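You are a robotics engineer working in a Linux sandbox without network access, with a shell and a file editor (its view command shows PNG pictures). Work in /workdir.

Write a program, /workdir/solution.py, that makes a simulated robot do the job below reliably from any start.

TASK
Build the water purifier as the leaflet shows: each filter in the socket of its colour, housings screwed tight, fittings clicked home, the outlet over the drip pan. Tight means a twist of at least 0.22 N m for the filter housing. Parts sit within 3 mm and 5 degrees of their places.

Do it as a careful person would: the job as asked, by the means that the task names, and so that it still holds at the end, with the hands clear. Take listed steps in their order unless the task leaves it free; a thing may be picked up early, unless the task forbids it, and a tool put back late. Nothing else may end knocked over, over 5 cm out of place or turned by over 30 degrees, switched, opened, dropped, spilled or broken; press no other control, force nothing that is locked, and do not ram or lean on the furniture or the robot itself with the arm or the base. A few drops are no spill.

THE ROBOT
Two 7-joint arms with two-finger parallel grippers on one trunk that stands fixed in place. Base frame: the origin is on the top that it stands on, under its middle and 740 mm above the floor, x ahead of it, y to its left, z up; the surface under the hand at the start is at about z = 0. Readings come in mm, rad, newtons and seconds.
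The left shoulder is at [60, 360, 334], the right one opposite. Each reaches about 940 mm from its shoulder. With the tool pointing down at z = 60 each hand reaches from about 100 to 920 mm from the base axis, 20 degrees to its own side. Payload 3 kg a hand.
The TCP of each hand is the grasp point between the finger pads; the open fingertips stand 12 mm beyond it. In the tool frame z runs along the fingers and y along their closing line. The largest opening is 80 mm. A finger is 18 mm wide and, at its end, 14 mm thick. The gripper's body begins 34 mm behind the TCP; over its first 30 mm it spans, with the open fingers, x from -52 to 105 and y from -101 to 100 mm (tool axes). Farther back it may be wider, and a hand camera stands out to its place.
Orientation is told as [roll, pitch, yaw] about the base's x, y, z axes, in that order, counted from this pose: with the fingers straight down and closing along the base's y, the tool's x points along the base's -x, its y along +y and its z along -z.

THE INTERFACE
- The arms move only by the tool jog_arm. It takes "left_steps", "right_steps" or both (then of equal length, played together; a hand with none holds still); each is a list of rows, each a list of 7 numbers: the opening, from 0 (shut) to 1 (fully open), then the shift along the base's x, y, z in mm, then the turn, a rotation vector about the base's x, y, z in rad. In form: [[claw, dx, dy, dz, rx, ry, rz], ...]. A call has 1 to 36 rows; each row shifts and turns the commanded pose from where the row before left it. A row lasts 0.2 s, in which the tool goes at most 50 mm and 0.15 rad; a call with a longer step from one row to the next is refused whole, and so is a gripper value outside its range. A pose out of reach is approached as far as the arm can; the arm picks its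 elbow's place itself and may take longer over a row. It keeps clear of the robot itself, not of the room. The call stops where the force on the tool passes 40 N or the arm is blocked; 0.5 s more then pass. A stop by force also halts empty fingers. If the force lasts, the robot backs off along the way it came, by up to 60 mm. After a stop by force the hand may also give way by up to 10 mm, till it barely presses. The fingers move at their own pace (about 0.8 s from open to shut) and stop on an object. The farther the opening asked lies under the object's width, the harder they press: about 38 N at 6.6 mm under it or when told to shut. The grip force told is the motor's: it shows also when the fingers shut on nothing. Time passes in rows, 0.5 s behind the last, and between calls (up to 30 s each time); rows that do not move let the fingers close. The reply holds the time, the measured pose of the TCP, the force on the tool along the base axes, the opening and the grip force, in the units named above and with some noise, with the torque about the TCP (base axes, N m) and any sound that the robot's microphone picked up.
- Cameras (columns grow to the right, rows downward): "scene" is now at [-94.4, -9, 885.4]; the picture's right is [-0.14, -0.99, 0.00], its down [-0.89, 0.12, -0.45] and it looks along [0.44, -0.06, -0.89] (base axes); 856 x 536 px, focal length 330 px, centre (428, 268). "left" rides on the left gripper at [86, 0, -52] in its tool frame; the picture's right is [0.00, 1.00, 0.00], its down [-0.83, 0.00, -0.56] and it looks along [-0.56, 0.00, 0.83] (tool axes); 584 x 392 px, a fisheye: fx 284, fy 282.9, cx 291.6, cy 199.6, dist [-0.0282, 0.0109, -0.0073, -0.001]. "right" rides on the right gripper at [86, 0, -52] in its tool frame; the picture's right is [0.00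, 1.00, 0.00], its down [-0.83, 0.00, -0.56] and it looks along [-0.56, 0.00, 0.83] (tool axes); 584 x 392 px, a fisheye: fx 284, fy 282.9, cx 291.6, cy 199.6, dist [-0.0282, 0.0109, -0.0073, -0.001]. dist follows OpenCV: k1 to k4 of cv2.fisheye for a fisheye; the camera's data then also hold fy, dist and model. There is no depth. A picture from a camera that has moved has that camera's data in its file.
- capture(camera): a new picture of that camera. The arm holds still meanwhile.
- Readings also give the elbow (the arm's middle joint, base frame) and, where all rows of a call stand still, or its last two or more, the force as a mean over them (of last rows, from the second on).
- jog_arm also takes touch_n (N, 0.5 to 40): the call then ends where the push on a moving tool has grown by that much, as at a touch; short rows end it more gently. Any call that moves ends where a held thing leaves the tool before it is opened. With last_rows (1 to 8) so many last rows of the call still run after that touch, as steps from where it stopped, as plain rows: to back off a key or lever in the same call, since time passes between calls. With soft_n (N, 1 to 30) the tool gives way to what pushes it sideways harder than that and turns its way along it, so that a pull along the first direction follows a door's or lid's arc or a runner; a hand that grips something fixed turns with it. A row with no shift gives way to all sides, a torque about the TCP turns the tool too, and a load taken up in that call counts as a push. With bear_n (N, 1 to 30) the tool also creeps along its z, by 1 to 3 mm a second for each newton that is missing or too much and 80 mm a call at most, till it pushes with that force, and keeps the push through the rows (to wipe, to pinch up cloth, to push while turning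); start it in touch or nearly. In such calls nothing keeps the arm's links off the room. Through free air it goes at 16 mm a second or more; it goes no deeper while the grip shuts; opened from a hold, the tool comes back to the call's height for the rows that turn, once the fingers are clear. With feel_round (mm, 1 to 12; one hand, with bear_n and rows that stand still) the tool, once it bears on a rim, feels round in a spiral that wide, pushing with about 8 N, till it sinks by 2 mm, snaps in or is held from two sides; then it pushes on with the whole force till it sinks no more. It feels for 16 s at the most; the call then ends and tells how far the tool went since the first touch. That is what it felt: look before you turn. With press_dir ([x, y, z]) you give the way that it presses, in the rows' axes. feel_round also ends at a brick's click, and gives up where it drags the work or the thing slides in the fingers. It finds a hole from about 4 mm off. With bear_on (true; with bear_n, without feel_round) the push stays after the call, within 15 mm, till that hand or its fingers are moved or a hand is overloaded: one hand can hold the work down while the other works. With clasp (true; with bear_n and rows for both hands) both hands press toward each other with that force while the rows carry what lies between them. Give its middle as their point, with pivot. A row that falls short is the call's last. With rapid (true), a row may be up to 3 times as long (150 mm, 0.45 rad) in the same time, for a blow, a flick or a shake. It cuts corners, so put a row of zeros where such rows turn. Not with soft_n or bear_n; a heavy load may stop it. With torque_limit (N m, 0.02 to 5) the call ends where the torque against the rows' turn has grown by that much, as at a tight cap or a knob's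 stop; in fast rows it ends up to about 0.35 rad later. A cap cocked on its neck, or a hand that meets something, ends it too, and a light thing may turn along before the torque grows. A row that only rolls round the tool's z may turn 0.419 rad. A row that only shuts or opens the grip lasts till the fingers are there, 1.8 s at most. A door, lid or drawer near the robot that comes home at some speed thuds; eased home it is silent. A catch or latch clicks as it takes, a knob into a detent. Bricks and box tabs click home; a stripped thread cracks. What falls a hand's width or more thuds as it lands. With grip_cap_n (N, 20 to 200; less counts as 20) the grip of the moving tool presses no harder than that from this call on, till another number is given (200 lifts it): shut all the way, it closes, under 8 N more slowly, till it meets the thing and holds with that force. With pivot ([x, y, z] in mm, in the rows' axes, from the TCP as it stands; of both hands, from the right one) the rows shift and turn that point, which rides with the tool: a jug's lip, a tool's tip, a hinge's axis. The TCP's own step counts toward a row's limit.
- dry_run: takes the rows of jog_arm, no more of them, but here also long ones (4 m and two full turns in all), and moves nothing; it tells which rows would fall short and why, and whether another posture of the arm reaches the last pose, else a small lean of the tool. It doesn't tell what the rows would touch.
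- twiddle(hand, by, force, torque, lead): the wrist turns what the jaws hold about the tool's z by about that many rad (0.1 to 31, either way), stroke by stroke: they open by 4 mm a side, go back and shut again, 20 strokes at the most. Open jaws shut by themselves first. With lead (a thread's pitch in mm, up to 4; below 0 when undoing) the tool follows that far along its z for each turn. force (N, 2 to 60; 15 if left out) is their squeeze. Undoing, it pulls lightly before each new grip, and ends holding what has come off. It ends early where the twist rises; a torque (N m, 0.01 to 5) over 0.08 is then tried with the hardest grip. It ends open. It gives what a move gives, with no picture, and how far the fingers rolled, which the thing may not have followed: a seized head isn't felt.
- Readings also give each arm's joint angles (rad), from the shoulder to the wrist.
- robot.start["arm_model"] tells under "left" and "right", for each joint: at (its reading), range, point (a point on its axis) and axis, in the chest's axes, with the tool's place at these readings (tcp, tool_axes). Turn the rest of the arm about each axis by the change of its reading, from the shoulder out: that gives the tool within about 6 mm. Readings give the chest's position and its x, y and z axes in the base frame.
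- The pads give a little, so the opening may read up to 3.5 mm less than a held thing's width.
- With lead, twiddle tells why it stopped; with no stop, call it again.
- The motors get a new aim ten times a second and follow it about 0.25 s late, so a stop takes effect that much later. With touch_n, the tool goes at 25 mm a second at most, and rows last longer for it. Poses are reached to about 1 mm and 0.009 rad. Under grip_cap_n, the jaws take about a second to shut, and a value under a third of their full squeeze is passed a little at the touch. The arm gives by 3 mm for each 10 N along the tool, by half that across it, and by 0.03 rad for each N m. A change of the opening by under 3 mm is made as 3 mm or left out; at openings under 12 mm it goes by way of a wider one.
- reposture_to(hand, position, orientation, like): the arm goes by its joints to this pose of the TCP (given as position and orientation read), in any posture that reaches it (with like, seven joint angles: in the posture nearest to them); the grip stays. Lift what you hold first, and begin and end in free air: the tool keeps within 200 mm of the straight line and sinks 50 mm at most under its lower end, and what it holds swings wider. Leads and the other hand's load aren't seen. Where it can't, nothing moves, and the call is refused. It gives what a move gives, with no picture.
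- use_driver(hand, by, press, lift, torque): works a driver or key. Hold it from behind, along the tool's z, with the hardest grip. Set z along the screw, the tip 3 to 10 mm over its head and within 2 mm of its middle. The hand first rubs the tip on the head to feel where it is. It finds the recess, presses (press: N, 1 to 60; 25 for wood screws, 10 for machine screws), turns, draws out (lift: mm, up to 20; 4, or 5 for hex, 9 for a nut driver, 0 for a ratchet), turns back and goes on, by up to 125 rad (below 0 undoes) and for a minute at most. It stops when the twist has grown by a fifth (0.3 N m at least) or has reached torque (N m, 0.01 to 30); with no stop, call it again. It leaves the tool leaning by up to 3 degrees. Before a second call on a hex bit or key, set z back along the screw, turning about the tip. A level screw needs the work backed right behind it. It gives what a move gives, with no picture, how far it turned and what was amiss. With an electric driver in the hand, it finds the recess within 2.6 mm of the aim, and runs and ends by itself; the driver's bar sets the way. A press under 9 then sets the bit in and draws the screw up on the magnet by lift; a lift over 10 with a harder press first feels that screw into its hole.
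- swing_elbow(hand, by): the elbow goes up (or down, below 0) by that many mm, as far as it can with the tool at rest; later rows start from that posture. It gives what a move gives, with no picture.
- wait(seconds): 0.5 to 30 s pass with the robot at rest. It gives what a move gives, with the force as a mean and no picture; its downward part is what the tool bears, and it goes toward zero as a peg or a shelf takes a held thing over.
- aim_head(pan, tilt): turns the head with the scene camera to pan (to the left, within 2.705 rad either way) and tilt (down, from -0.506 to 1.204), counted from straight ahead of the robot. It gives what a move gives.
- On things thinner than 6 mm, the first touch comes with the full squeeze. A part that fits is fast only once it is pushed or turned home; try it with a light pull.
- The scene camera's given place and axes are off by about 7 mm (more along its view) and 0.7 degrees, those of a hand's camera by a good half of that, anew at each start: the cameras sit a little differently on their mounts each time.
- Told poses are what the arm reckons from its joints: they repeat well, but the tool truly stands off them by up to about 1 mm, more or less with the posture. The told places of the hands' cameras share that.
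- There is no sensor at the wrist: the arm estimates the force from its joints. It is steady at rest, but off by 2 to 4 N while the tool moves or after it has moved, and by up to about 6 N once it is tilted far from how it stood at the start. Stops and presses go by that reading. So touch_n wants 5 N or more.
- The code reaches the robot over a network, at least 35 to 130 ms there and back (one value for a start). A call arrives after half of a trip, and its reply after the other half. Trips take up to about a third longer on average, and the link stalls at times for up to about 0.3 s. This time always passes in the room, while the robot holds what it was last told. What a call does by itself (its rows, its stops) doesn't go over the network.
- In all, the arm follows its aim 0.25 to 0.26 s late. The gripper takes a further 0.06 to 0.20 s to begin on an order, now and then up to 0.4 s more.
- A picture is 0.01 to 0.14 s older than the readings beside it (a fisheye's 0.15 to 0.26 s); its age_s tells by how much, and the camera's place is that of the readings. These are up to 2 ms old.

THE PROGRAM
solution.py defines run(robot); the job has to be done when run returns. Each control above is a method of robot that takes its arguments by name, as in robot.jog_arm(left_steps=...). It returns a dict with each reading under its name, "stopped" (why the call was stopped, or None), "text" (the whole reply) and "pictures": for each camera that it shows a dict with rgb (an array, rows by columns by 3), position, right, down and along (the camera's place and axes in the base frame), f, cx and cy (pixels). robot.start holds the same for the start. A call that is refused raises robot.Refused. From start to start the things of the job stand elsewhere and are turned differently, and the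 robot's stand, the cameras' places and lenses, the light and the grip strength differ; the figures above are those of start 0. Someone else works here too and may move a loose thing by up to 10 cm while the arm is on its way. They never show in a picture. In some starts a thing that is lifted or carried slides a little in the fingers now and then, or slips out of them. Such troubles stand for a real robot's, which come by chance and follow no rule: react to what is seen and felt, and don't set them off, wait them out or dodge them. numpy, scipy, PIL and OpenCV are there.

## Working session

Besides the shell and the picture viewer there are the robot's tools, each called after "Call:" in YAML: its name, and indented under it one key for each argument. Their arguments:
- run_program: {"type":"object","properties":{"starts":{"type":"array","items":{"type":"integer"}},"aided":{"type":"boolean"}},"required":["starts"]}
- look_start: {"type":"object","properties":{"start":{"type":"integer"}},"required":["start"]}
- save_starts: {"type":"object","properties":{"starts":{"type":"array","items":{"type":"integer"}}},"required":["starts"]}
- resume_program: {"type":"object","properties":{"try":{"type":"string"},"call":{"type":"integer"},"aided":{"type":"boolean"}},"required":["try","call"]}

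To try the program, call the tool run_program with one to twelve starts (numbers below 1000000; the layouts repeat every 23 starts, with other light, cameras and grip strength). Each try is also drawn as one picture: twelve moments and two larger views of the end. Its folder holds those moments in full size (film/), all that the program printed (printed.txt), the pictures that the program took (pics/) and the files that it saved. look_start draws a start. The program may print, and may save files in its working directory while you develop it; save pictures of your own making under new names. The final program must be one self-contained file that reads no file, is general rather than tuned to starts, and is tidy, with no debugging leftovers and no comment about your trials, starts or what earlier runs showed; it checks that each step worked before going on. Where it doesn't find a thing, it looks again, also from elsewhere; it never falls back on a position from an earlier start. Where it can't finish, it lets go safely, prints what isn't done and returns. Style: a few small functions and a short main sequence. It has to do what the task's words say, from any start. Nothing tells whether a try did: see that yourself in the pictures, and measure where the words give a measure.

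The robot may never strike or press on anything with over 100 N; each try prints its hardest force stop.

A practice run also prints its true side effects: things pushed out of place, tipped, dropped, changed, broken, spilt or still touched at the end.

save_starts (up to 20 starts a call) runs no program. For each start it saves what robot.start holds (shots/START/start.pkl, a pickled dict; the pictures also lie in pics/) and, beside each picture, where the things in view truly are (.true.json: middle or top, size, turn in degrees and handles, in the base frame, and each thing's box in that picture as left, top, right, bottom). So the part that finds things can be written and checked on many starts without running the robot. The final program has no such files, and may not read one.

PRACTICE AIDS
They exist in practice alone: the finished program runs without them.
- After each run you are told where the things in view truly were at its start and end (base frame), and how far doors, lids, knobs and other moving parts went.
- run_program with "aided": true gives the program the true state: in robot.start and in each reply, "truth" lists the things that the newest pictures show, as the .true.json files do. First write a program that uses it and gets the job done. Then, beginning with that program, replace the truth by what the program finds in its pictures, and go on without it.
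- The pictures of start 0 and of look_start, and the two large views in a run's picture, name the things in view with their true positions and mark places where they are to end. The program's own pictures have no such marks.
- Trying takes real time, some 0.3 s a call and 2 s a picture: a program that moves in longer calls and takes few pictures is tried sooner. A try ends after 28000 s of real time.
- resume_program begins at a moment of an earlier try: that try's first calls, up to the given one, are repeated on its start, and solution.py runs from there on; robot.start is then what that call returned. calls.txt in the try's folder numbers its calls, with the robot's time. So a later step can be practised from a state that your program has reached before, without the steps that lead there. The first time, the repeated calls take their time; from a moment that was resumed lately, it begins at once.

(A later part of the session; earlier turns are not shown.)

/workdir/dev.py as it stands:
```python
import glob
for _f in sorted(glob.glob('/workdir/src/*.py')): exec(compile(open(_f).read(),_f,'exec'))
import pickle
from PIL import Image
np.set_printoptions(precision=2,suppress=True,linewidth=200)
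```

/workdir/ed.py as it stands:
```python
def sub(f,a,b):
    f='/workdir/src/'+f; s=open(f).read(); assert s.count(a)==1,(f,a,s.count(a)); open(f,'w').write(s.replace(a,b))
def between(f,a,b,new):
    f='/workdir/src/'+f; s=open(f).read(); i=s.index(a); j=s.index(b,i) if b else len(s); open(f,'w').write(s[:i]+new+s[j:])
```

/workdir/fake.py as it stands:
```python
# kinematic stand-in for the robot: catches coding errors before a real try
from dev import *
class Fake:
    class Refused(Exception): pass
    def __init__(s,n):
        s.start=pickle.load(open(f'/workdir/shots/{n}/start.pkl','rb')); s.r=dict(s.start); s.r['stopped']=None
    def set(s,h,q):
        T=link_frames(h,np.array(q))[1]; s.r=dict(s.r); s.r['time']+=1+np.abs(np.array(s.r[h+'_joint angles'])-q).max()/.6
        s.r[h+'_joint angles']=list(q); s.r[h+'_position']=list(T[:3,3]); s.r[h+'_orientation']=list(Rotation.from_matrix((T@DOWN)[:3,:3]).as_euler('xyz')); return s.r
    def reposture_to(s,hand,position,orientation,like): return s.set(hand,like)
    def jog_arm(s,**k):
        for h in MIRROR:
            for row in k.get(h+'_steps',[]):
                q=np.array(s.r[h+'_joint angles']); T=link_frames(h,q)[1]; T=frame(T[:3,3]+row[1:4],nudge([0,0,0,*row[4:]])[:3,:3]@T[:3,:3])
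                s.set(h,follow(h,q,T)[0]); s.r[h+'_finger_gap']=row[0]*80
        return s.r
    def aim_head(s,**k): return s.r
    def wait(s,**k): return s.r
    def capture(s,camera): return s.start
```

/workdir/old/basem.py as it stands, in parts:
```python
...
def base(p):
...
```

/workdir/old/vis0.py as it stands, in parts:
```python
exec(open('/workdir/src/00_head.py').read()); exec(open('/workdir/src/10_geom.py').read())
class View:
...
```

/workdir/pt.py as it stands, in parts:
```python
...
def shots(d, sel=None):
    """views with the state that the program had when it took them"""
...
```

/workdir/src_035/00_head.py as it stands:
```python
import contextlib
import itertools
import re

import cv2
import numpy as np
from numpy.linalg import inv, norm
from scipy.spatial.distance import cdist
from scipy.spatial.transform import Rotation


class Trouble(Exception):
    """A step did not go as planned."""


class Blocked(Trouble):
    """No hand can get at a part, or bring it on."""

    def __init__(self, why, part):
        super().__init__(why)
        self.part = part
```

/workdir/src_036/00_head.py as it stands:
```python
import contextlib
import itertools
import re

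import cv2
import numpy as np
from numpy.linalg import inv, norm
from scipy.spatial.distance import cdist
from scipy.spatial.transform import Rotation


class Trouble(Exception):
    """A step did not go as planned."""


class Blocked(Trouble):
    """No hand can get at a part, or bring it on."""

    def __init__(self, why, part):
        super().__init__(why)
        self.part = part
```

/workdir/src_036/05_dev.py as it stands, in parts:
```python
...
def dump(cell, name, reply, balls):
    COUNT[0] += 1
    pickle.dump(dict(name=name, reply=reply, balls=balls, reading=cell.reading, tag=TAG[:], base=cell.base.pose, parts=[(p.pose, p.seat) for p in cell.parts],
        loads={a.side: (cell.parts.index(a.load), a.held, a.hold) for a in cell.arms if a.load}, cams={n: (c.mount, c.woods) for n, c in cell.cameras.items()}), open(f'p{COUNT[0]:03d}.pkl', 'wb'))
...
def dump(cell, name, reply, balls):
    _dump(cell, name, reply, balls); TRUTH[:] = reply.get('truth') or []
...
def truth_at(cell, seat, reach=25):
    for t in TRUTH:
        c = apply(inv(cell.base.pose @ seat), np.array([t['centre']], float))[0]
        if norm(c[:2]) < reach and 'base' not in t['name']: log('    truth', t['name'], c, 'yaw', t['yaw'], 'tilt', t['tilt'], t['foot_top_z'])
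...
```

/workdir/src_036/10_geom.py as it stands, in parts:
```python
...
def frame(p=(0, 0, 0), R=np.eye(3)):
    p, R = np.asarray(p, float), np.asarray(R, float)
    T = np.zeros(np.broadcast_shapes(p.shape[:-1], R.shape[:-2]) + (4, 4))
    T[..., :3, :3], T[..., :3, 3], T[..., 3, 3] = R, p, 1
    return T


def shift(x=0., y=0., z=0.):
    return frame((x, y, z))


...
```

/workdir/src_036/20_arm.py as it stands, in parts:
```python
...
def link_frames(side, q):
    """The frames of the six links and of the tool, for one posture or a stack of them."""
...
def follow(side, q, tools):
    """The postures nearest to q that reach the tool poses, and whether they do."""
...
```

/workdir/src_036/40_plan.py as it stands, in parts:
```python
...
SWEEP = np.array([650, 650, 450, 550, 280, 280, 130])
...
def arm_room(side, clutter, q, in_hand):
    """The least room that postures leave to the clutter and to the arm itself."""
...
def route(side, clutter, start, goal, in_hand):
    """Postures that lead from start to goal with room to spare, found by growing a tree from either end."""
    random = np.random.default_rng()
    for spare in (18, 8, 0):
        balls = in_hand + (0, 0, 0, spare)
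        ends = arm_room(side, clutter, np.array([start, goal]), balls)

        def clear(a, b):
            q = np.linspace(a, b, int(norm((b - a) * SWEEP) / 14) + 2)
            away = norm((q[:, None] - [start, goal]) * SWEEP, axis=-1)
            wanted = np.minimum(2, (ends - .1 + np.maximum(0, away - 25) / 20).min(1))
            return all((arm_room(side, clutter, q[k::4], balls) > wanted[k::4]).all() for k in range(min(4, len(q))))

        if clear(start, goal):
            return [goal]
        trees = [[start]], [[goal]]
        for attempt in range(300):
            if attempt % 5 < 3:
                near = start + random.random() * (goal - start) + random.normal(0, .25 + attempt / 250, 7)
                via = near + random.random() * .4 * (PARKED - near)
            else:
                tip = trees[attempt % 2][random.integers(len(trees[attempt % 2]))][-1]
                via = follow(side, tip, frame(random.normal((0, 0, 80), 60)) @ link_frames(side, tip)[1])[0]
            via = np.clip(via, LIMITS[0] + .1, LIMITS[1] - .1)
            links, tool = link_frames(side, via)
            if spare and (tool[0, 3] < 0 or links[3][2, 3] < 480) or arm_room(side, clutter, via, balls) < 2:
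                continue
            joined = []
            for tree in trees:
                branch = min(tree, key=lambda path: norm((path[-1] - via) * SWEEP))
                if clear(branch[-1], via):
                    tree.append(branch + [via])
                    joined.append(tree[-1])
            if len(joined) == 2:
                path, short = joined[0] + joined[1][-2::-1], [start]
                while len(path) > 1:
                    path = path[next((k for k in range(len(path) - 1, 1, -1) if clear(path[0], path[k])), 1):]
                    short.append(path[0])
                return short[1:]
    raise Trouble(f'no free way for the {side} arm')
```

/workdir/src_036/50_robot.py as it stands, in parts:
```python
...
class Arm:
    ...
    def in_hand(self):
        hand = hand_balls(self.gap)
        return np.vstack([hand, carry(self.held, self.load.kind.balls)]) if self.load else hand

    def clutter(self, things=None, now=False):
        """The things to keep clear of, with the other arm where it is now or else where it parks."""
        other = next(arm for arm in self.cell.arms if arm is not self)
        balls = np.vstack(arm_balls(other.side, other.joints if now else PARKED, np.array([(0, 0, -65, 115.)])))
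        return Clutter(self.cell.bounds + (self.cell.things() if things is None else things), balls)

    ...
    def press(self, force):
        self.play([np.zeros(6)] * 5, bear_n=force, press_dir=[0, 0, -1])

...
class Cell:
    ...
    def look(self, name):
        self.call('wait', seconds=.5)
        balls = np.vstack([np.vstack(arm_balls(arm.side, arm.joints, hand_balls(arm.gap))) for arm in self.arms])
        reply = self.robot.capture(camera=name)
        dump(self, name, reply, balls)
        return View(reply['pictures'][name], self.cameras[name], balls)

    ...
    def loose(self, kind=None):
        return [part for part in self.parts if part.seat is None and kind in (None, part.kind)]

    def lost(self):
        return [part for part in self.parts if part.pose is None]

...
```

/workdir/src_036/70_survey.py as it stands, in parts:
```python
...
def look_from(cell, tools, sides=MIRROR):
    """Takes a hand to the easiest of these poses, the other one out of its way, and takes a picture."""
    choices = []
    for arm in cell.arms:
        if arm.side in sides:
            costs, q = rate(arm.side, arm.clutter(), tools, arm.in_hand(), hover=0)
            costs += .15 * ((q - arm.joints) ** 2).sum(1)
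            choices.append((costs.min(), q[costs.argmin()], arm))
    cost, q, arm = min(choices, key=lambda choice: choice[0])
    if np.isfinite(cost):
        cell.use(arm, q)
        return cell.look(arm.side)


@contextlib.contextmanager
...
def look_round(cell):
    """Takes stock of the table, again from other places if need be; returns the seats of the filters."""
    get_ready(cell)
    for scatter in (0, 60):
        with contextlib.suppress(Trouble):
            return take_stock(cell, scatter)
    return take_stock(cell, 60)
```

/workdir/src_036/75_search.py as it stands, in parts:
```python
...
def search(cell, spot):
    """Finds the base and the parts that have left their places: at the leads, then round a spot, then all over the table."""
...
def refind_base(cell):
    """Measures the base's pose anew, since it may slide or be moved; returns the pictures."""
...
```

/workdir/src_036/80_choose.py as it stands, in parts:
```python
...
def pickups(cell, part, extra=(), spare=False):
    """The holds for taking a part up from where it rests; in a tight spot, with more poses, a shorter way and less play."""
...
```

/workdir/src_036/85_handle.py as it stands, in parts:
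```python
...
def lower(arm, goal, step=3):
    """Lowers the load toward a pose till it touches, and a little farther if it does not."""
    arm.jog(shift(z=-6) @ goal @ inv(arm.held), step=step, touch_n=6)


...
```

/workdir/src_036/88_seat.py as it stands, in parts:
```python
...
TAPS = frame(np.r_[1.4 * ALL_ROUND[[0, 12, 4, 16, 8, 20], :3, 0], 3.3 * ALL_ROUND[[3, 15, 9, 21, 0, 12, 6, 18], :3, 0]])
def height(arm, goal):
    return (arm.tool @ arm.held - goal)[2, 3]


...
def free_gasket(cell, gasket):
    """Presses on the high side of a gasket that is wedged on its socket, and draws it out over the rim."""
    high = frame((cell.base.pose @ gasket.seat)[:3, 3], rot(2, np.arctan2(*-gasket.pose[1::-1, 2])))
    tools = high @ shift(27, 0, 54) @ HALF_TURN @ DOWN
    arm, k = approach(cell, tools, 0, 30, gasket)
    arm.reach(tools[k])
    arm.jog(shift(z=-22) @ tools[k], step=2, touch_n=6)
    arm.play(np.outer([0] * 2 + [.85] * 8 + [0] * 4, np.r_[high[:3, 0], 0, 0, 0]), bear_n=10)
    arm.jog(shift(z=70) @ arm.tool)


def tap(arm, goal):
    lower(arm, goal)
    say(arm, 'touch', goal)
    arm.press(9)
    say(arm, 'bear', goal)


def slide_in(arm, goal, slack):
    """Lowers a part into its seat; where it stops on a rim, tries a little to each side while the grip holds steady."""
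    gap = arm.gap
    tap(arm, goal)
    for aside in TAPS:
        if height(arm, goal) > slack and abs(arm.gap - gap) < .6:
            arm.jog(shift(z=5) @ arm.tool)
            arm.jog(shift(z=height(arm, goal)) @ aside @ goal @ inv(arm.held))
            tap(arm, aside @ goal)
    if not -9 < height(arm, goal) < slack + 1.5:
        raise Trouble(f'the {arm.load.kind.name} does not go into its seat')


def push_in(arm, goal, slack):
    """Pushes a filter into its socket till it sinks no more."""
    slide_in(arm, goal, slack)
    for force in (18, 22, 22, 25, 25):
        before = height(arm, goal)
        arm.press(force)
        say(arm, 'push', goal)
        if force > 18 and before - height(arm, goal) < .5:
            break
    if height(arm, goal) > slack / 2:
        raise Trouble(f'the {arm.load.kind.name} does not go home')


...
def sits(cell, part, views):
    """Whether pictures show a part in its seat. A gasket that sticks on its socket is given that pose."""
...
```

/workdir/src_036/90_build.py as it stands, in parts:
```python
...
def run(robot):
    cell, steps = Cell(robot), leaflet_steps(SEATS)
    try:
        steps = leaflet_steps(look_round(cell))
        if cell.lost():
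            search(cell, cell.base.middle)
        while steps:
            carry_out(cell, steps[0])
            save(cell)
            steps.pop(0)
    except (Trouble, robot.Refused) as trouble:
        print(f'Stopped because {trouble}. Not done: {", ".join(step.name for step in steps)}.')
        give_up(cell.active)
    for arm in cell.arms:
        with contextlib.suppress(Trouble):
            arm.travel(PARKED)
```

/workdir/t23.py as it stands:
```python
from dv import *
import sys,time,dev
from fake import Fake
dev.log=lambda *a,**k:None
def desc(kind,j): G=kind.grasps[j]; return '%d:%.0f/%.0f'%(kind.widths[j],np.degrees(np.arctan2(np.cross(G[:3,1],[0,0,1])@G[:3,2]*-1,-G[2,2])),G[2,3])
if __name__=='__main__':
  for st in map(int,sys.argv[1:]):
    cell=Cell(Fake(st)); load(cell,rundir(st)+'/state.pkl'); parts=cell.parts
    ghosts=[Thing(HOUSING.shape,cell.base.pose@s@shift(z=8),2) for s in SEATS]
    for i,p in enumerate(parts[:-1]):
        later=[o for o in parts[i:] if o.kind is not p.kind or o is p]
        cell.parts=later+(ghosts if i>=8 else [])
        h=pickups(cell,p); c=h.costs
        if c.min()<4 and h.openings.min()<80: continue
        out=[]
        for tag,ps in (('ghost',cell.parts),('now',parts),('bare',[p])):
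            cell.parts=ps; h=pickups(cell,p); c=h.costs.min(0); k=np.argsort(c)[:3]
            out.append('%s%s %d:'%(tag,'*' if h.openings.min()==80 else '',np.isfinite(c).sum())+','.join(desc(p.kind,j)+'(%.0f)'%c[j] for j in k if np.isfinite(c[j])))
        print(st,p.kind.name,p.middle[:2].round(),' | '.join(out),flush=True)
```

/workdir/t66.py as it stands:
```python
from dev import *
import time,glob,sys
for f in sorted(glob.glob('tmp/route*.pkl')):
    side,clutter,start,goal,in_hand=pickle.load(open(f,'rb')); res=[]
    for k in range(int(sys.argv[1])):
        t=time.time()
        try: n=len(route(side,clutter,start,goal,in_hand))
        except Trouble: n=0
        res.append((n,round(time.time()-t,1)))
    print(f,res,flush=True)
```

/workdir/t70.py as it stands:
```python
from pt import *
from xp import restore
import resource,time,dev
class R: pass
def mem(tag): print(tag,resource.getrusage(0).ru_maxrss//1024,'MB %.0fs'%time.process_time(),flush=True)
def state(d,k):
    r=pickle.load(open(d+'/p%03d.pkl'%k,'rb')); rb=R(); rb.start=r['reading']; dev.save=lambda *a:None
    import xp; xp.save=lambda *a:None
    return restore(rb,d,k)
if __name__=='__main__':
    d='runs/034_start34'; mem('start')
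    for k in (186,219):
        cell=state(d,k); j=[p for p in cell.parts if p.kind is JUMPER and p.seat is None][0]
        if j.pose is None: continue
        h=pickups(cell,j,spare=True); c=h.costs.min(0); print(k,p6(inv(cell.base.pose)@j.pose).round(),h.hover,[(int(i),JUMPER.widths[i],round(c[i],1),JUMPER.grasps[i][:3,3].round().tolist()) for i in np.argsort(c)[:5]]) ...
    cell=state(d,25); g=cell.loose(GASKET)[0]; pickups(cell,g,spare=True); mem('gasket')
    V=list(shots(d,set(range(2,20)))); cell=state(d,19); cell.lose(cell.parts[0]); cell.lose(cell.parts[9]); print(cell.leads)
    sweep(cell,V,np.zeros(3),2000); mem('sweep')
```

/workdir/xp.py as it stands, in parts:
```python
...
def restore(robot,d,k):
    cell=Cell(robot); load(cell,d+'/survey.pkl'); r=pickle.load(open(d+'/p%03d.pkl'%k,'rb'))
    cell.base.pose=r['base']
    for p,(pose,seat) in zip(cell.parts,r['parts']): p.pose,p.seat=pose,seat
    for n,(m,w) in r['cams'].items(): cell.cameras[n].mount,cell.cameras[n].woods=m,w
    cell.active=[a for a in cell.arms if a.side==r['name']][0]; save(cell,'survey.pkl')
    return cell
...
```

```bash
cd /workdir; cat > t84.py <<'E'
from t70 import *
import dev
def try_route(tag,arm,goal,n=3):
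    cl=arm.clutter(now=True); args=(arm.side,cl,arm.joints,goal,arm.in_hand()); pickle.dump(args,open(f'tmp/route{tag}.pkl','wb'))
    print(tag,'start',arm.joints,p6(link_frames(arm.side,arm.joints)[1]).round(),'\n goal',goal,p6(link_frames(arm.side,goal)[1]).round(),'ends',[arm_room(arm.side,cl,np.array([arm.joints,goal]),arm.in_hand()+(0,0,0,s)).round(1) for s in (18,8,0)])
    for _ in range(n):
        t=time.time()
        try: k=len(route(*args))
        except Trouble: k=0
        print('  ',k,round(time.time()-t,1),flush=True)
d='runs/036_start79'
v=list(shots(d,lambda r:790<r['reading']['time']<800))[-1]; cell=state(d,v.k)
part=cell.loose(HOUSING)[0]; start=pickups(cell,part); hold=(0,12); print(start.costs[hold])
arm=cell.arms[0]; cell.reading=dict(cell.reading); cell.reading['left_joint angles']=PARKED; cell.reading['right_finger_gap']=72
goal=follow('right',start.q[hold],shift(z=start.hover)@start.poses[hold]@HOUSING.grasps[12])[0]
try_route('79',arm,goal)
E
python3 t84.py; grep -n "" runs/036_start69/calls.txt | sed -n 200,223p | cut -c1-80
```

```text
7.728306977351634
79 start [ 0.  -0.9  0.   2.1 -0.   1.3  0. ] [ 388. -360.  697.    0.  143.   -0.] 
 goal [ 0.45 -0.58  1.43  2.82 -2.46 -0.39 -1.64] [  15. -130.  119.   21.  163.   19.] ends [array([4. , 0.1]), array([4. , 1.3]), array([4. , 1.3])]
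   0 4.6
   0 4.9
   0 4.9
200:200 335.3 s reposture_to
201:201 337.5 s reposture_to
202:202 340.2 s reposture_to
203:203 341.8 s reposture_to
204:204 343.9 s reposture_to
205:205 346.8 s reposture_to
206:206 348.9 s reposture_to
207:207 350.1 s wait
208:208 350.2 s capture
209:209 351.7 s reposture_to
210:210 355.3 s reposture_to
211:211 356.4 s wait
212:212 356.5 s capture
213:213 359.9 s reposture_to
214:214 361.0 s wait
215:215 361.2 s capture
216:216 364.6 s reposture_to
217:217 365.7 s wait
218:218 365.8 s capture
219:219 372.5 s jog_arm
220:220 374.2 s jog_arm
221:221 375.9 s reposture_to
222:222 377.6 s reposture_to
```

```bash
cd /workdir; python3 - <<'E'
from ed import *
sub('00_head.py','''class Blocked(Trouble):''','''class NoWay(Trouble):
    """An arm finds no free way to a posture."""


class Blocked(Trouble):''')
sub('40_plan.py','for spare in (18, 8, 0):','for spare, room in ((18, 2), (8, 2), (0, 2), (0, 1.1)):')
sub('40_plan.py','wanted = np.minimum(2, (ends','wanted = np.minimum(room, (ends')
sub('40_plan.py','''            if attempt % 5 < 3:
                near = start + random.random() * (goal - start) + random.normal(0, .25 + attempt / 250, 7)
                via = near + random.random() * .4 * (PARKED - near)
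            else:
                tip = trees[attempt % 2][random.integers(len(trees[attempt % 2]))][-1]
                via = follow(side, tip, frame(random.normal((0, 0, 80), 60)) @ link_frames(side, tip)[1])[0]
''','''            tip = trees[attempt % 2][random.integers(len(trees[attempt % 2]))][-1]
            if attempt % 5 > 2:
                via = follow(side, tip, frame(random.normal((0, 0, 80), 60)) @ link_frames(side, tip)[1])[0]
            elif attempt % 5 and not spare:
                via = tip + random.random() * (random.normal(0, .4, 7) + .3 * (PARKED - tip))
            else:
                near = start + random.random() * (goal - start) + random.normal(0, .25 + attempt / 250, 7)
                via = near + random.random() * .4 * (PARKED - near)
''')
sub('40_plan.py','arm_room(side, clutter, via, balls) < 2:','arm_room(side, clutter, via, balls) < room:')
sub('40_plan.py',"raise Trouble(f'no free way","raise NoWay(f'no free way")
sub('70_survey.py','''    if np.isfinite(cost):
        cell.use(arm, q)
        return cell.look(arm.side)
''','''    if np.isfinite(cost):
        with contextlib.suppress(NoWay):
            cell.use(arm, q)
            return cell.look(arm.side)
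''')
sub('90_build.py','''        if cell.lost():
            search(cell, cell.base.middle)
''','''        with contextlib.suppress(Trouble):
            if cell.lost():
                search(cell, cell.base.middle)
''')
E
python3 t66.py 6
```

```text
tmp/route10_1.pkl [(5, 7.1), (3, 6.2), (3, 6.8), (2, 6.7), (4, 7.0), (2, 5.7)]
tmp/route10_2.pkl [(3, 5.9), (2, 6.0), (0, 8.5), (3, 6.3), (3, 5.9), (4, 6.5)]
tmp/route10_3.pkl [(3, 0.4), (3, 0.2), (3, 0.2), (3, 1.2), (4, 0.3), (3, 0.2)]
tmp/route17_1.pkl [(3, 2.9), (3, 2.1), (3, 2.4), (3, 3.5), (3, 3.0), (3, 2.9)]
tmp/route79.pkl [(5, 7.0), (2, 6.3), (4, 7.5), (3, 5.8), (3, 5.8), (4, 7.3)]
```

```bash
cd /workdir; python3 - <<'E'
from ed import *
between('40_plan.py','    for spare, room in','        if clear(start, goal)','''    for spare, easing in ((18, 20), (8, 20), (0, 20), (0, 400)):
        balls = in_hand + (0, 0, 0, spare)
        ends = arm_room(side, clutter, np.array([start, goal]), balls)

        def roomy(q):
            away = norm((q[:, None] - [start, goal]) * SWEEP, axis=-1)
            wanted = np.minimum(2, (ends - .1 + np.maximum(0, away - 25) / easing).min(1))
            return (arm_room(side, clutter, q, balls) > wanted).all()

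        def clear(a, b):
            q = np.linspace(a, b, int(norm((b - a) * SWEEP) / 14) + 2)
            return all(roomy(q[k::4]) for k in range(min(4, len(q))))

''')
sub('40_plan.py','arm_room(side, clutter, via, balls) < room:','not roomy(via[None]):')
E
python3 t66.py 6
```

```text
tmp/route10_1.pkl [(5, 7.0), (4, 6.0), (3, 7.9), (5, 7.3), (4, 5.7), (0, 7.2)]
tmp/route10_2.pkl [(2, 5.9), (5, 6.7), (6, 7.3), (3, 6.1), (3, 8.7), (3, 7.3)]
tmp/route10_3.pkl [(3, 0.2), (3, 0.5), (4, 0.2), (2, 0.6), (3, 0.2), (3, 0.5)]
tmp/route17_1.pkl [(3, 2.7), (3, 2.7), (3, 2.5), (3, 2.2), (3, 3.0), (3, 3.1)]
tmp/route79.pkl [(4, 7.0), (4, 7.8), (3, 5.3), (4, 4.8), (4, 6.4), (3, 7.1)]
```

```bash
cd /workdir; cat > t85.py <<'E'
import re,glob,sys
SL={'hous':2.5,'drip pan':2,'sedi':14,'carb':14,'memb':14,'mine':14}
n=0
for f in sorted(glob.glob('runs/03[456]*/log.txt')+glob.glob('runs/02[59]*/log.txt')):
    kind=None; seq=[]
    for l in open(f):
        if l.startswith('STEP') or l.startswith('!!'):
            if kind and seq:
                n+=1; s=next((v for k,v in SL.items() if kind.startswith(k)),5)
                if max(seq)>s+8 or (seq[0]<=s and len(seq)>1 and seq[0]-seq[1]>1.5): print(f[5:-8],kind,seq[:12],l.strip()[:50] if l.startswith('!!') else '')
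            if l.startswith('STEP'): kind=l[5:].strip()
            seq=[]
        m=re.match(r'\s+(bear|touch) t\d+ \[\s*(\S+)\s+(\S+)\s+(\S+)',l)
        if m and kind and not kind.startswith('gask'): seq.append(round(float(m[4]),1))
print(n)
E
python3 t85.py
```

```text
025_start34 sediment filter t431 [12.1, 6.1] 
025_start5 membrane filter t489 [10.3, -0.1] 
029_start27 mineral filter t414 [7.2, 0.1] 
029_start29 mineral filter t454 [12.8, 5.2] 
029_start32 carbon filter t380 [8.4, 2.4] 
029_start43 housing 4 t908 [91.0, 90.9, 91.0, 91.1, 91.0, 91.1, 91.2, 91.2, 91.1, 91.2, 91.3, 91.0] !! the housing does not go into its seat t990
029_start43 jumper 1 t1199 [12.9, 12.8, 12.6, 12.6, 13.1, 12.5, 12.3, 12.2, 12.9, 12.7, 12.0, 12.0] !! the jumper slipped out of the fingers t1265
034_start43 membrane filter t437 [11.1, 7.7] 
035_start29 sediment filter t251 [8.4, 3.4] 
035_start34 jumper 1 t1192 [5.0, 0.4] 
035_start34 jumper 2 t1342 [13.9, 12.5, 11.9, 9.1, 9.1] !! the jumper slipped out of the fingers t1417
035_start34 outlet t2820 [13.2, 13.1, 13.0, 12.9, 13.3, 13.1, 13.6, 13.6, 13.3, 13.1, 13.4, 13.8] !! the outlet does not click t2937
035_start45 sediment filter t355 [10.9, 5.2] 
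035_start45 housing 4 t1145 [88.2, 88.2, 88.3, 88.3, 88.1, 88.1, 88.2, 88.2, 88.3, 88.2, 88.3, 88.3] !! the housing does not go into its seat t1258
035_start45 gauge t2326 [3.8, 1.2] 
035_start47 carbon filter t358 [4.3, -0.5] 
035_start47 membrane filter t389 [4.3, -0.3] 
035_start47 mineral filter t429 [14.0, 8.8] 
035_start54 housing 3 t1254 [14.3, 14.3, 14.2, 14.2, 14.3, 14.2, 14.3, 14.2, 14.1, 13.8, 14.4, 14.3] !! the housing does not go into its seat t1346
035_start59 sediment filter t299 [13.5, 10.1] 
035_start59 mineral filter t410 [5.1, 0.2] 
036_start71 sediment filter t246 [12.6, 7.0] 
036_start71 carbon filter t378 [10.3, 4.0] 
036_start71 membrane filter t415 [12.6, 7.6] 
036_start76 mineral filter t436 [6.4, 0.2] 
036_start81 housing 2 t585 [23.5, 22.0, 23.4, 22.1, 23.5, 22.0, 23.6, 21.6, 24.0, 22.8, 24.0, 21.9] !! the housing does not go into its seat t676
036_start81 housing 3 t914 [78.5, 77.7, 78.4, 78.0, 5.3, 5.3, 0.7, 0.7] 
036_start81 housing 4 t1066 [1.4, -0.9] 
036_start83 jumper 2 t1262 [1.6, -0.2] 
324
```

```bash
cd /workdir; python3 - <<'E'
from ed import *
between('88_seat.py','def tap(arm, goal):','    if not -9 < height','''def slide_in(arm, goal, slack):
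    """Lowers a part into its seat; where it stops on a rim, presses and tries a little to each side while the grip holds steady."""
    def on_rim():
        return slack < height(arm, goal) < slack + 10 and abs(arm.gap - gap) < .6

    gap = arm.gap
    lower(arm, goal)
    say(arm, 'touch', goal)
    for aside in TAPS:
        if on_rim():
            arm.press(9)
            say(arm, 'bear', goal)
        if on_rim():
            arm.jog(shift(z=5) @ arm.tool)
            arm.jog(shift(z=height(arm, goal)) @ aside @ goal @ inv(arm.held))
            lower(arm, aside @ goal)
            say(arm, 'touch', goal)
''')
sub('88_seat.py','for force in (18, 22, 22, 25, 25):','for force in (9, 18, 22, 22, 25, 25):')
sub('88_seat.py','bear_n=10)','bear_n=8)')
E
sed -E 's/ +/ /g' runs/036_start83/log.txt | awk '/STEP gasket 4/,/STEP sediment/' | cut -c1-150 | head -30; awk '$2>235 && $2<275' runs/036_start83/calls.txt | tr '\n' ';'; cat solution.py
```

```text
STEP gasket 4 t204
 plan gasket direct 5.9 best 5.9
 take gasket right t204 grasp 0 w 4.8 lean 0 hover 90 open 19.8
refused 1 [ 0.23 -0.39 0.15 2.29 -0.04 0.93 0.02] [ 0. -0.9 0. 2.1 0. 1.3 0. ]
 sight gasket [0.91] [-0.4 -0.28 0.07] err [-0.2 0.1 0.1]
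 gap 4.6 22.3 [-0.33 0.01 0.05 -0.11 0.12 -0. ]
 lifted 4.8 22.3
refused 0 [ 0.36 0.23 -0.88 2.6 -2.72 -0.43 0.94] [ 0.15 0.23 -0.55 2.45 -0.98 0.14 0.32]
refused 1 [ 0.21 0.22 -0.67 2.52 -1.85 -0.13 0.62] [ 0.15 0.23 -0.55 2.45 -0.98 0.14 0.32]
 held 0.81 0.00 0.81 [-0.01 0.8 0.27] [-0.72 -1.02 1.19] fit err [0. 0.2 0.1] pick err [ 0. -0.5 0.2]
 whole 0.75 n24 z138 [-0.16 -0.1 ] true [-0. -0.3] 0.0
 close 0.76 [-0.15 0.03 0.18]
 slip t238 [ 0.15 0.45 2.75 0.01 -0.21 0.22] F [ 1.5 -1.3 0.7] M [0.1 0.27 0.05] gap 4.8 None []
 slip t239 [-0.09 0.09 0.15 0.01 -0.1 0.22] F [-0.8 -2.5 5.9] M [0.03 0.22 0.15] gap 4.8 None []
 base 0.81 [ 0.31 -0.36 0.02] true [-0. -0.3] 0.0
 sits 0.54 [-3.81 3.42 1.52 -0.4 0.15 0. ]
 hangs 0.79 [ 0.39 0.37 12.92 -8.67 -8.44 135.28]
 refind base 0.94 [-0.07 -0.42 -0.24 -0.02 0.01 -0. ]
 true [ 0.4 -0.3] 0.0
 sits 0.52 [-0.26 1.92 4.68 -0.46 1.26 -0. ]
 hangs 0.83 [ 0.94 0.67 13.31 18.74 1.11 -135.11]
 * jog_arm t269 stopped in row 8 (left hand): the force on the tool passed its limit at 66 N (the readings are from after the stop); the commanded pos
 base 0.86 [-0.31 1.22 -0.47] true [ 0.4 -0.3] 0.0
refused 1 [ 0.32 -0.27 0.15 2.12 -0.11 0.99 -0.01] [ 0. -0.9 0. 2.1 0. 1.3 0. ]
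 refind base 0.94 [ 0.17 0.03 -0.11 -0.02 0. 0.04]
 true [ 0.4 -0.2] -0.0
 sits 0.67 [ 0.8 1.25 -0.39 1.23 -0.85 -0. ]
 hangs 0.61 [ 1.28 1.16 2.31 0.63 -9.5 45.13]
 truth gasket [0.14 0.97 4.43] yaw 62.0 tilt 0 [40.0, 48.0]
STEP sediment filter t293
160 235.3 s reposture_to;161 236.3 s wait;162 236.4 s capture;163 237.7 s reposture_to;164 238.5 s reposture_to;165 239.3 s reposture_to;166 240.7 s jog_arm;167 242.2 s jog_arm;168 243.3 s wait;169 243.3 s capture;170 245.4 s reposture_to;171 246.4 s wait;172 246.5 s capture;173 248.1 s reposture_to;174 249.1 s wait;175 249.2 s capture;176 251.3 s reposture_to;177 252.8 s reposture_to;178 255.0 s reposture_to;179 256.1 s wait;180 256.1 s capture;181 257.2 s reposture_to;182 258.3 s wait;183 258.3 s capture;184 261.7 s jog_arm;185 263.8 s reposture_to;186 264.6 s reposture_to;187 267.4 s jog_arm;188 269.3 s jog_arm;189 270.7 s jog_arm;190 271.7 s wait;191 271.8 s capture;192 273.7 s reposture_to;import sys; sys.path.insert(0,'/workdir')
from dev import *
```

```bash
cd /workdir; diff -r src_036 src | grep -c '^[<>]'; sed -n 14,62p src/88_seat.py; python3 - <<'E'
from t70 import *
for v in shots('runs/036_start83',lambda r:240<r['reading']['time']<273): print(v.k,v.name,v.t,[ (i,p.seat is not None) for i,p in enumerate(v.parts[:4])], [p6(p.pose).round().tolist() for p in v.parts[:4]])
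E
```

```text
82
    """Lowers a gasket round its socket till the fingertips all but meet the rim."""
    for z in (2.5, -1.2):
        arm.reach(shift(z=z) @ goal @ inv(arm.held))
        say(arm, 'slip', goal)


def free_gasket(cell, gasket):
    """Presses on the high side of a gasket that is wedged on its socket, and draws it out over the rim."""
    high = frame((cell.base.pose @ gasket.seat)[:3, 3], rot(2, np.arctan2(*-gasket.pose[1::-1, 2])))
    tools = high @ shift(27, 0, 54) @ HALF_TURN @ DOWN
    arm, k = approach(cell, tools, 0, 30, gasket)
    arm.reach(tools[k])
    arm.jog(shift(z=-22) @ tools[k], step=2, touch_n=6)
    arm.play(np.outer([0] * 2 + [.85] * 8 + [0] * 4, np.r_[high[:3, 0], 0, 0, 0]), bear_n=8)
    arm.jog(shift(z=70) @ arm.tool)


def slide_in(arm, goal, slack):
    """Lowers a part into its seat; where it stops on a rim, presses and tries a little to each side while the grip holds steady."""
    def on_rim():
        return slack < height(arm, goal) < slack + 10 and abs(arm.gap - gap) < .6

    gap = arm.gap
    lower(arm, goal)
    say(arm, 'touch', goal)
    for aside in TAPS:
        if on_rim():
            arm.press(9)
            say(arm, 'bear', goal)
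        if on_rim():
            arm.jog(shift(z=5) @ arm.tool)
            arm.jog(shift(z=height(arm, goal)) @ aside @ goal @ inv(arm.held))
            lower(arm, aside @ goal)
            say(arm, 'touch', goal)
    if not -9 < height(arm, goal) < slack + 1.5:
        raise Trouble(f'the {arm.load.kind.name} does not go into its seat')


def push_in(arm, goal, slack):
    """Pushes a filter into its socket till it sinks no more."""
    slide_in(arm, goal, slack)
    for force in (9, 18, 22, 22, 25, 25):
        before = height(arm, goal)
        arm.press(force)
        say(arm, 'push', goal)
        if force > 18 and before - height(arm, goal) < .5:
            break
    if height(arm, goal) > slack / 2:
        raise Trouble(f'the {arm.load.kind.name} does not go home')
31 right 243.3 [(0, True), (1, True), (2, True), (3, True)] [[385.0, -76.0, 40.0, 0.0, -0.0, -89.0], [384.0, 14.0, 40.0, 0.0, -0.0, -89.0], [381.0, 194.0, 40.0, 0.0, -0.0, -89.0], [382.0, 104.0, 40.0, 0.0, -0.0, -89.0]]
32 right 246.4 [(0, True), (1, True), (2, True), (3, True)] [[386.0, -76.0, 53.0, -10.0, 0.0, 47.0], [384.0, 14.0, 40.0, 0.0, -0.0, -89.0], [381.0, 194.0, 40.0, 0.0, -0.0, -89.0], [382.0, 104.0, 40.0, 0.0, -0.0, -89.0]]
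33 right 249.1 [(0, True), (1, True), (2, True), (3, True)] [[386.0, -76.0, 53.0, -10.0, 0.0, 47.0], [384.0, 14.0, 40.0, 0.0, -0.0, -89.0], [381.0, 194.0, 40.0, 0.0, -0.0, -89.0], [382.0, 104.0, 40.0, 0.0, -0.0, -89.0]]
34 left 256.1 [(0, True), (1, True), (2, True), (3, True)] [[386.0, -76.0, 53.0, -10.0, 0.0, 47.0], [384.0, 14.0, 40.0, 0.0, -0.0, -89.0], [381.0, 194.0, 40.0, 0.0, -0.0, -89.0], [382.0, 104.0, 40.0, 0.0, -0.0, -89.0]]
35 left 258.3 [(0, True), (1, True), (2, True), (3, True)] [[386.0, -76.0, 53.0, -10.0, 0.0, 47.0], [384.0, 14.0, 40.0, 0.0, -0.0, -89.0], [381.0, 194.0, 40.0, 0.0, -0.0, -89.0], [382.0, 104.0, 40.0, 0.0, -0.0, -89.0]]
36 left 271.7 [(0, True), (1, True), (2, True), (3, True)] [[386.0, -77.0, 53.0, -14.0, 12.0, 134.0], [383.0, 14.0, 40.0, 0.0, 0.0, -89.0], [380.0, 194.0, 40.0, 0.0, 0.0, -89.0], [382.0, 104.0, 40.0, 0.0, 0.0, -89.0]]
```

```bash
cd /workdir; cp solution.py stub.py; cat > solution.py <<'E'
import sys; sys.path.insert(0,'/workdir')
from dev import *
from xp import restore
def run(robot):
    cell=restore(robot,'/workdir/runs/036_start83',36); g=cell.parts[0]
    free_gasket(cell,g); say(cell.active,'after')
    v=refind_base(cell); print('sits',sits(cell,g,v)); truth_at(cell,g.seat,12)
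E
```

```text
(no output)
```

Call:
resume_program:
  try: "036_start83"
  call: 183
  aided: true

```text
start 83: the program ran to its end; ended at 292 s after 25 calls; force stops 1, the hardest at 40 N; side effects: none; picture: runs/037_start83/film.png
truly, at the start (base frame, mm): purifier base middle [331.0, 58.0, 31.0], turned -89.0 degrees; gasket middle [416.0, 387.0, 4.0], turned 176.0 degrees; sediment filter middle [153.0, 73.0, 48.0], turned 56.0 degrees; gasket middle [127.0, -47.0, 4.0], turned 101.0 degrees; carbon filter middle [268.0, 297.0, 48.0], turned -1.0 degrees; gasket middle [97.0, 166.0, 4.0], turned 148.0 degrees; membrane filter middle [324.0, 345.0, 48.0], turned 101.0 degrees; gasket middle [288.0, -459.0, 4.0], turned 120.0 degrees; mineral filter middle [168.0, -271.0, 48.0], turned -175.0 degrees; drip pan middle [614.0, -238.0, 9.0], turned 157.0 degrees; drip grid middle [515.0, 158.0, 10.0], turned -122.0 degrees; filter housing middle [584.0, 352.0, 29.0], turned 115.0 degrees; filter housing middle [429.0, -328.0, 29.0], turned -106.0 degrees; filter housing middle [288.0, 606.0, 29.0], turned 176.0 degrees; filter housing middle [437.0, -203.0, 29.0], turned -164.0 degrees; pressure gauge middle [495.0, -79.0, 13.0], turned 172.0 degrees
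truly, at the end (base frame, mm): purifier base middle [331.0, 58.0, 31.0], turned -89.0 degrees; gasket middle [381.0, 194.0, 44.0], turned 146.0 degrees; sediment filter middle [153.0, 73.0, 48.0], turned 56.0 degrees; gasket middle [383.0, 14.0, 44.0], turned -125.0 degrees; carbon filter middle [268.0, 297.0, 48.0], turned -1.0 degrees; gasket middle [382.0, 104.0, 44.0], turned -27.0 degrees; membrane filter middle [324.0, 345.0, 48.0], turned 101.0 degrees; gasket middle [386.0, -76.0, 44.0], turned 61.0 degrees; mineral filter middle [168.0, -271.0, 48.0], turned -175.0 degrees; drip pan middle [614.0, -238.0, 9.0], turned 157.0 degrees; drip grid middle [515.0, 158.0, 10.0], turned -122.0 degrees; filter housing middle [584.0, 352.0, 29.0], turned 115.0 degrees; filter housing middle [429.0, -328.0, 29.0], turned -106.0 degrees; filter housing middle [288.0, 606.0, 29.0], turned 176.0 degrees; filter housing middle [437.0, -203.0, 29.0], turned -164.0 degrees; pressure gauge middle [495.0, -79.0, 13.0], turned 172.0 degrees
sits True
```

```bash
cd /workdir; cp stub.py solution.py; (python3 t21.py 15 17 > tmp/a.txt 2>&1 &  python3 t21.py 18 19 > tmp/b.txt 2>&1; wait); cat tmp/a.txt tmp/b.txt | cut -c1-420; cp -r src src_038
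```

```text
15 92s  gas:L(1) gas:L(1) gas:L(2) gas:L4:-0/16(3) fil:L(0) fil:L(0) fil:L(0) fil:L(1) hou:L(1) hou:R(1) hou:L(0) hou:R(1) hou:L(1) jum:L(1) jum:R(1) jum:R(0) jum:L(2) jum:R(0) jum:L(2) gau:R(0) kno:R(0) pan:R(0) gri:L(0) gri:R(0) out:L(1) out:R(0)
17 63s  gas:R(1) gas:R(1) gas:R4:-0/16(8) gas:R(1) gas:R(1) fil:R(0) fil:R(1) fil:L(0) fil:R(0) hou:L(1) hou:R(1) hou:L(1) hou:R(1) jum:L(1) jum:R(1) jum:R(0) jum:L(1) jum:R(0) jum:L(2) jum:R(2) gau:L(1) kno:L(0) pan:L(0) gri:L(0) out:L(1) out:L(0)
18 90s  gas:R(1) gas:L(1) gas:R4:-0/16(7) gas:R(1) gas:R(1) fil:R(0) fil:R(1) fil:R(0) fil:R(1) hou:R(1) hou:L(1) hou:L(1) hou:L(0) hou:R(1) jum:L(3) jum:L(3) jum:R(1) jum:L(1) jum:R(1) jum:R(0) gau:L(1) kno:R(0) pan:L(0) gri:L(0) out:L(2) out:L(0)
19 67s  gas:L(1) gas:L(1) gas:R4:-0/16(3) gas:R(1) gas:R(1) [drip pan] pan:L(0) fil:R(0) fil:L(0) fil:L(0) fil:R(0) hou:L(1) hou:R(0) hou:L(2) hou:L(1) jum:R(1) jum:L(2) jum:R(0) jum:L(2) jum:R(2) jum:R(1) jum:R(0) gau:R(0) kno:R(1) pan:L(0) gri:L(1) out:L(1) out:L(0)
```

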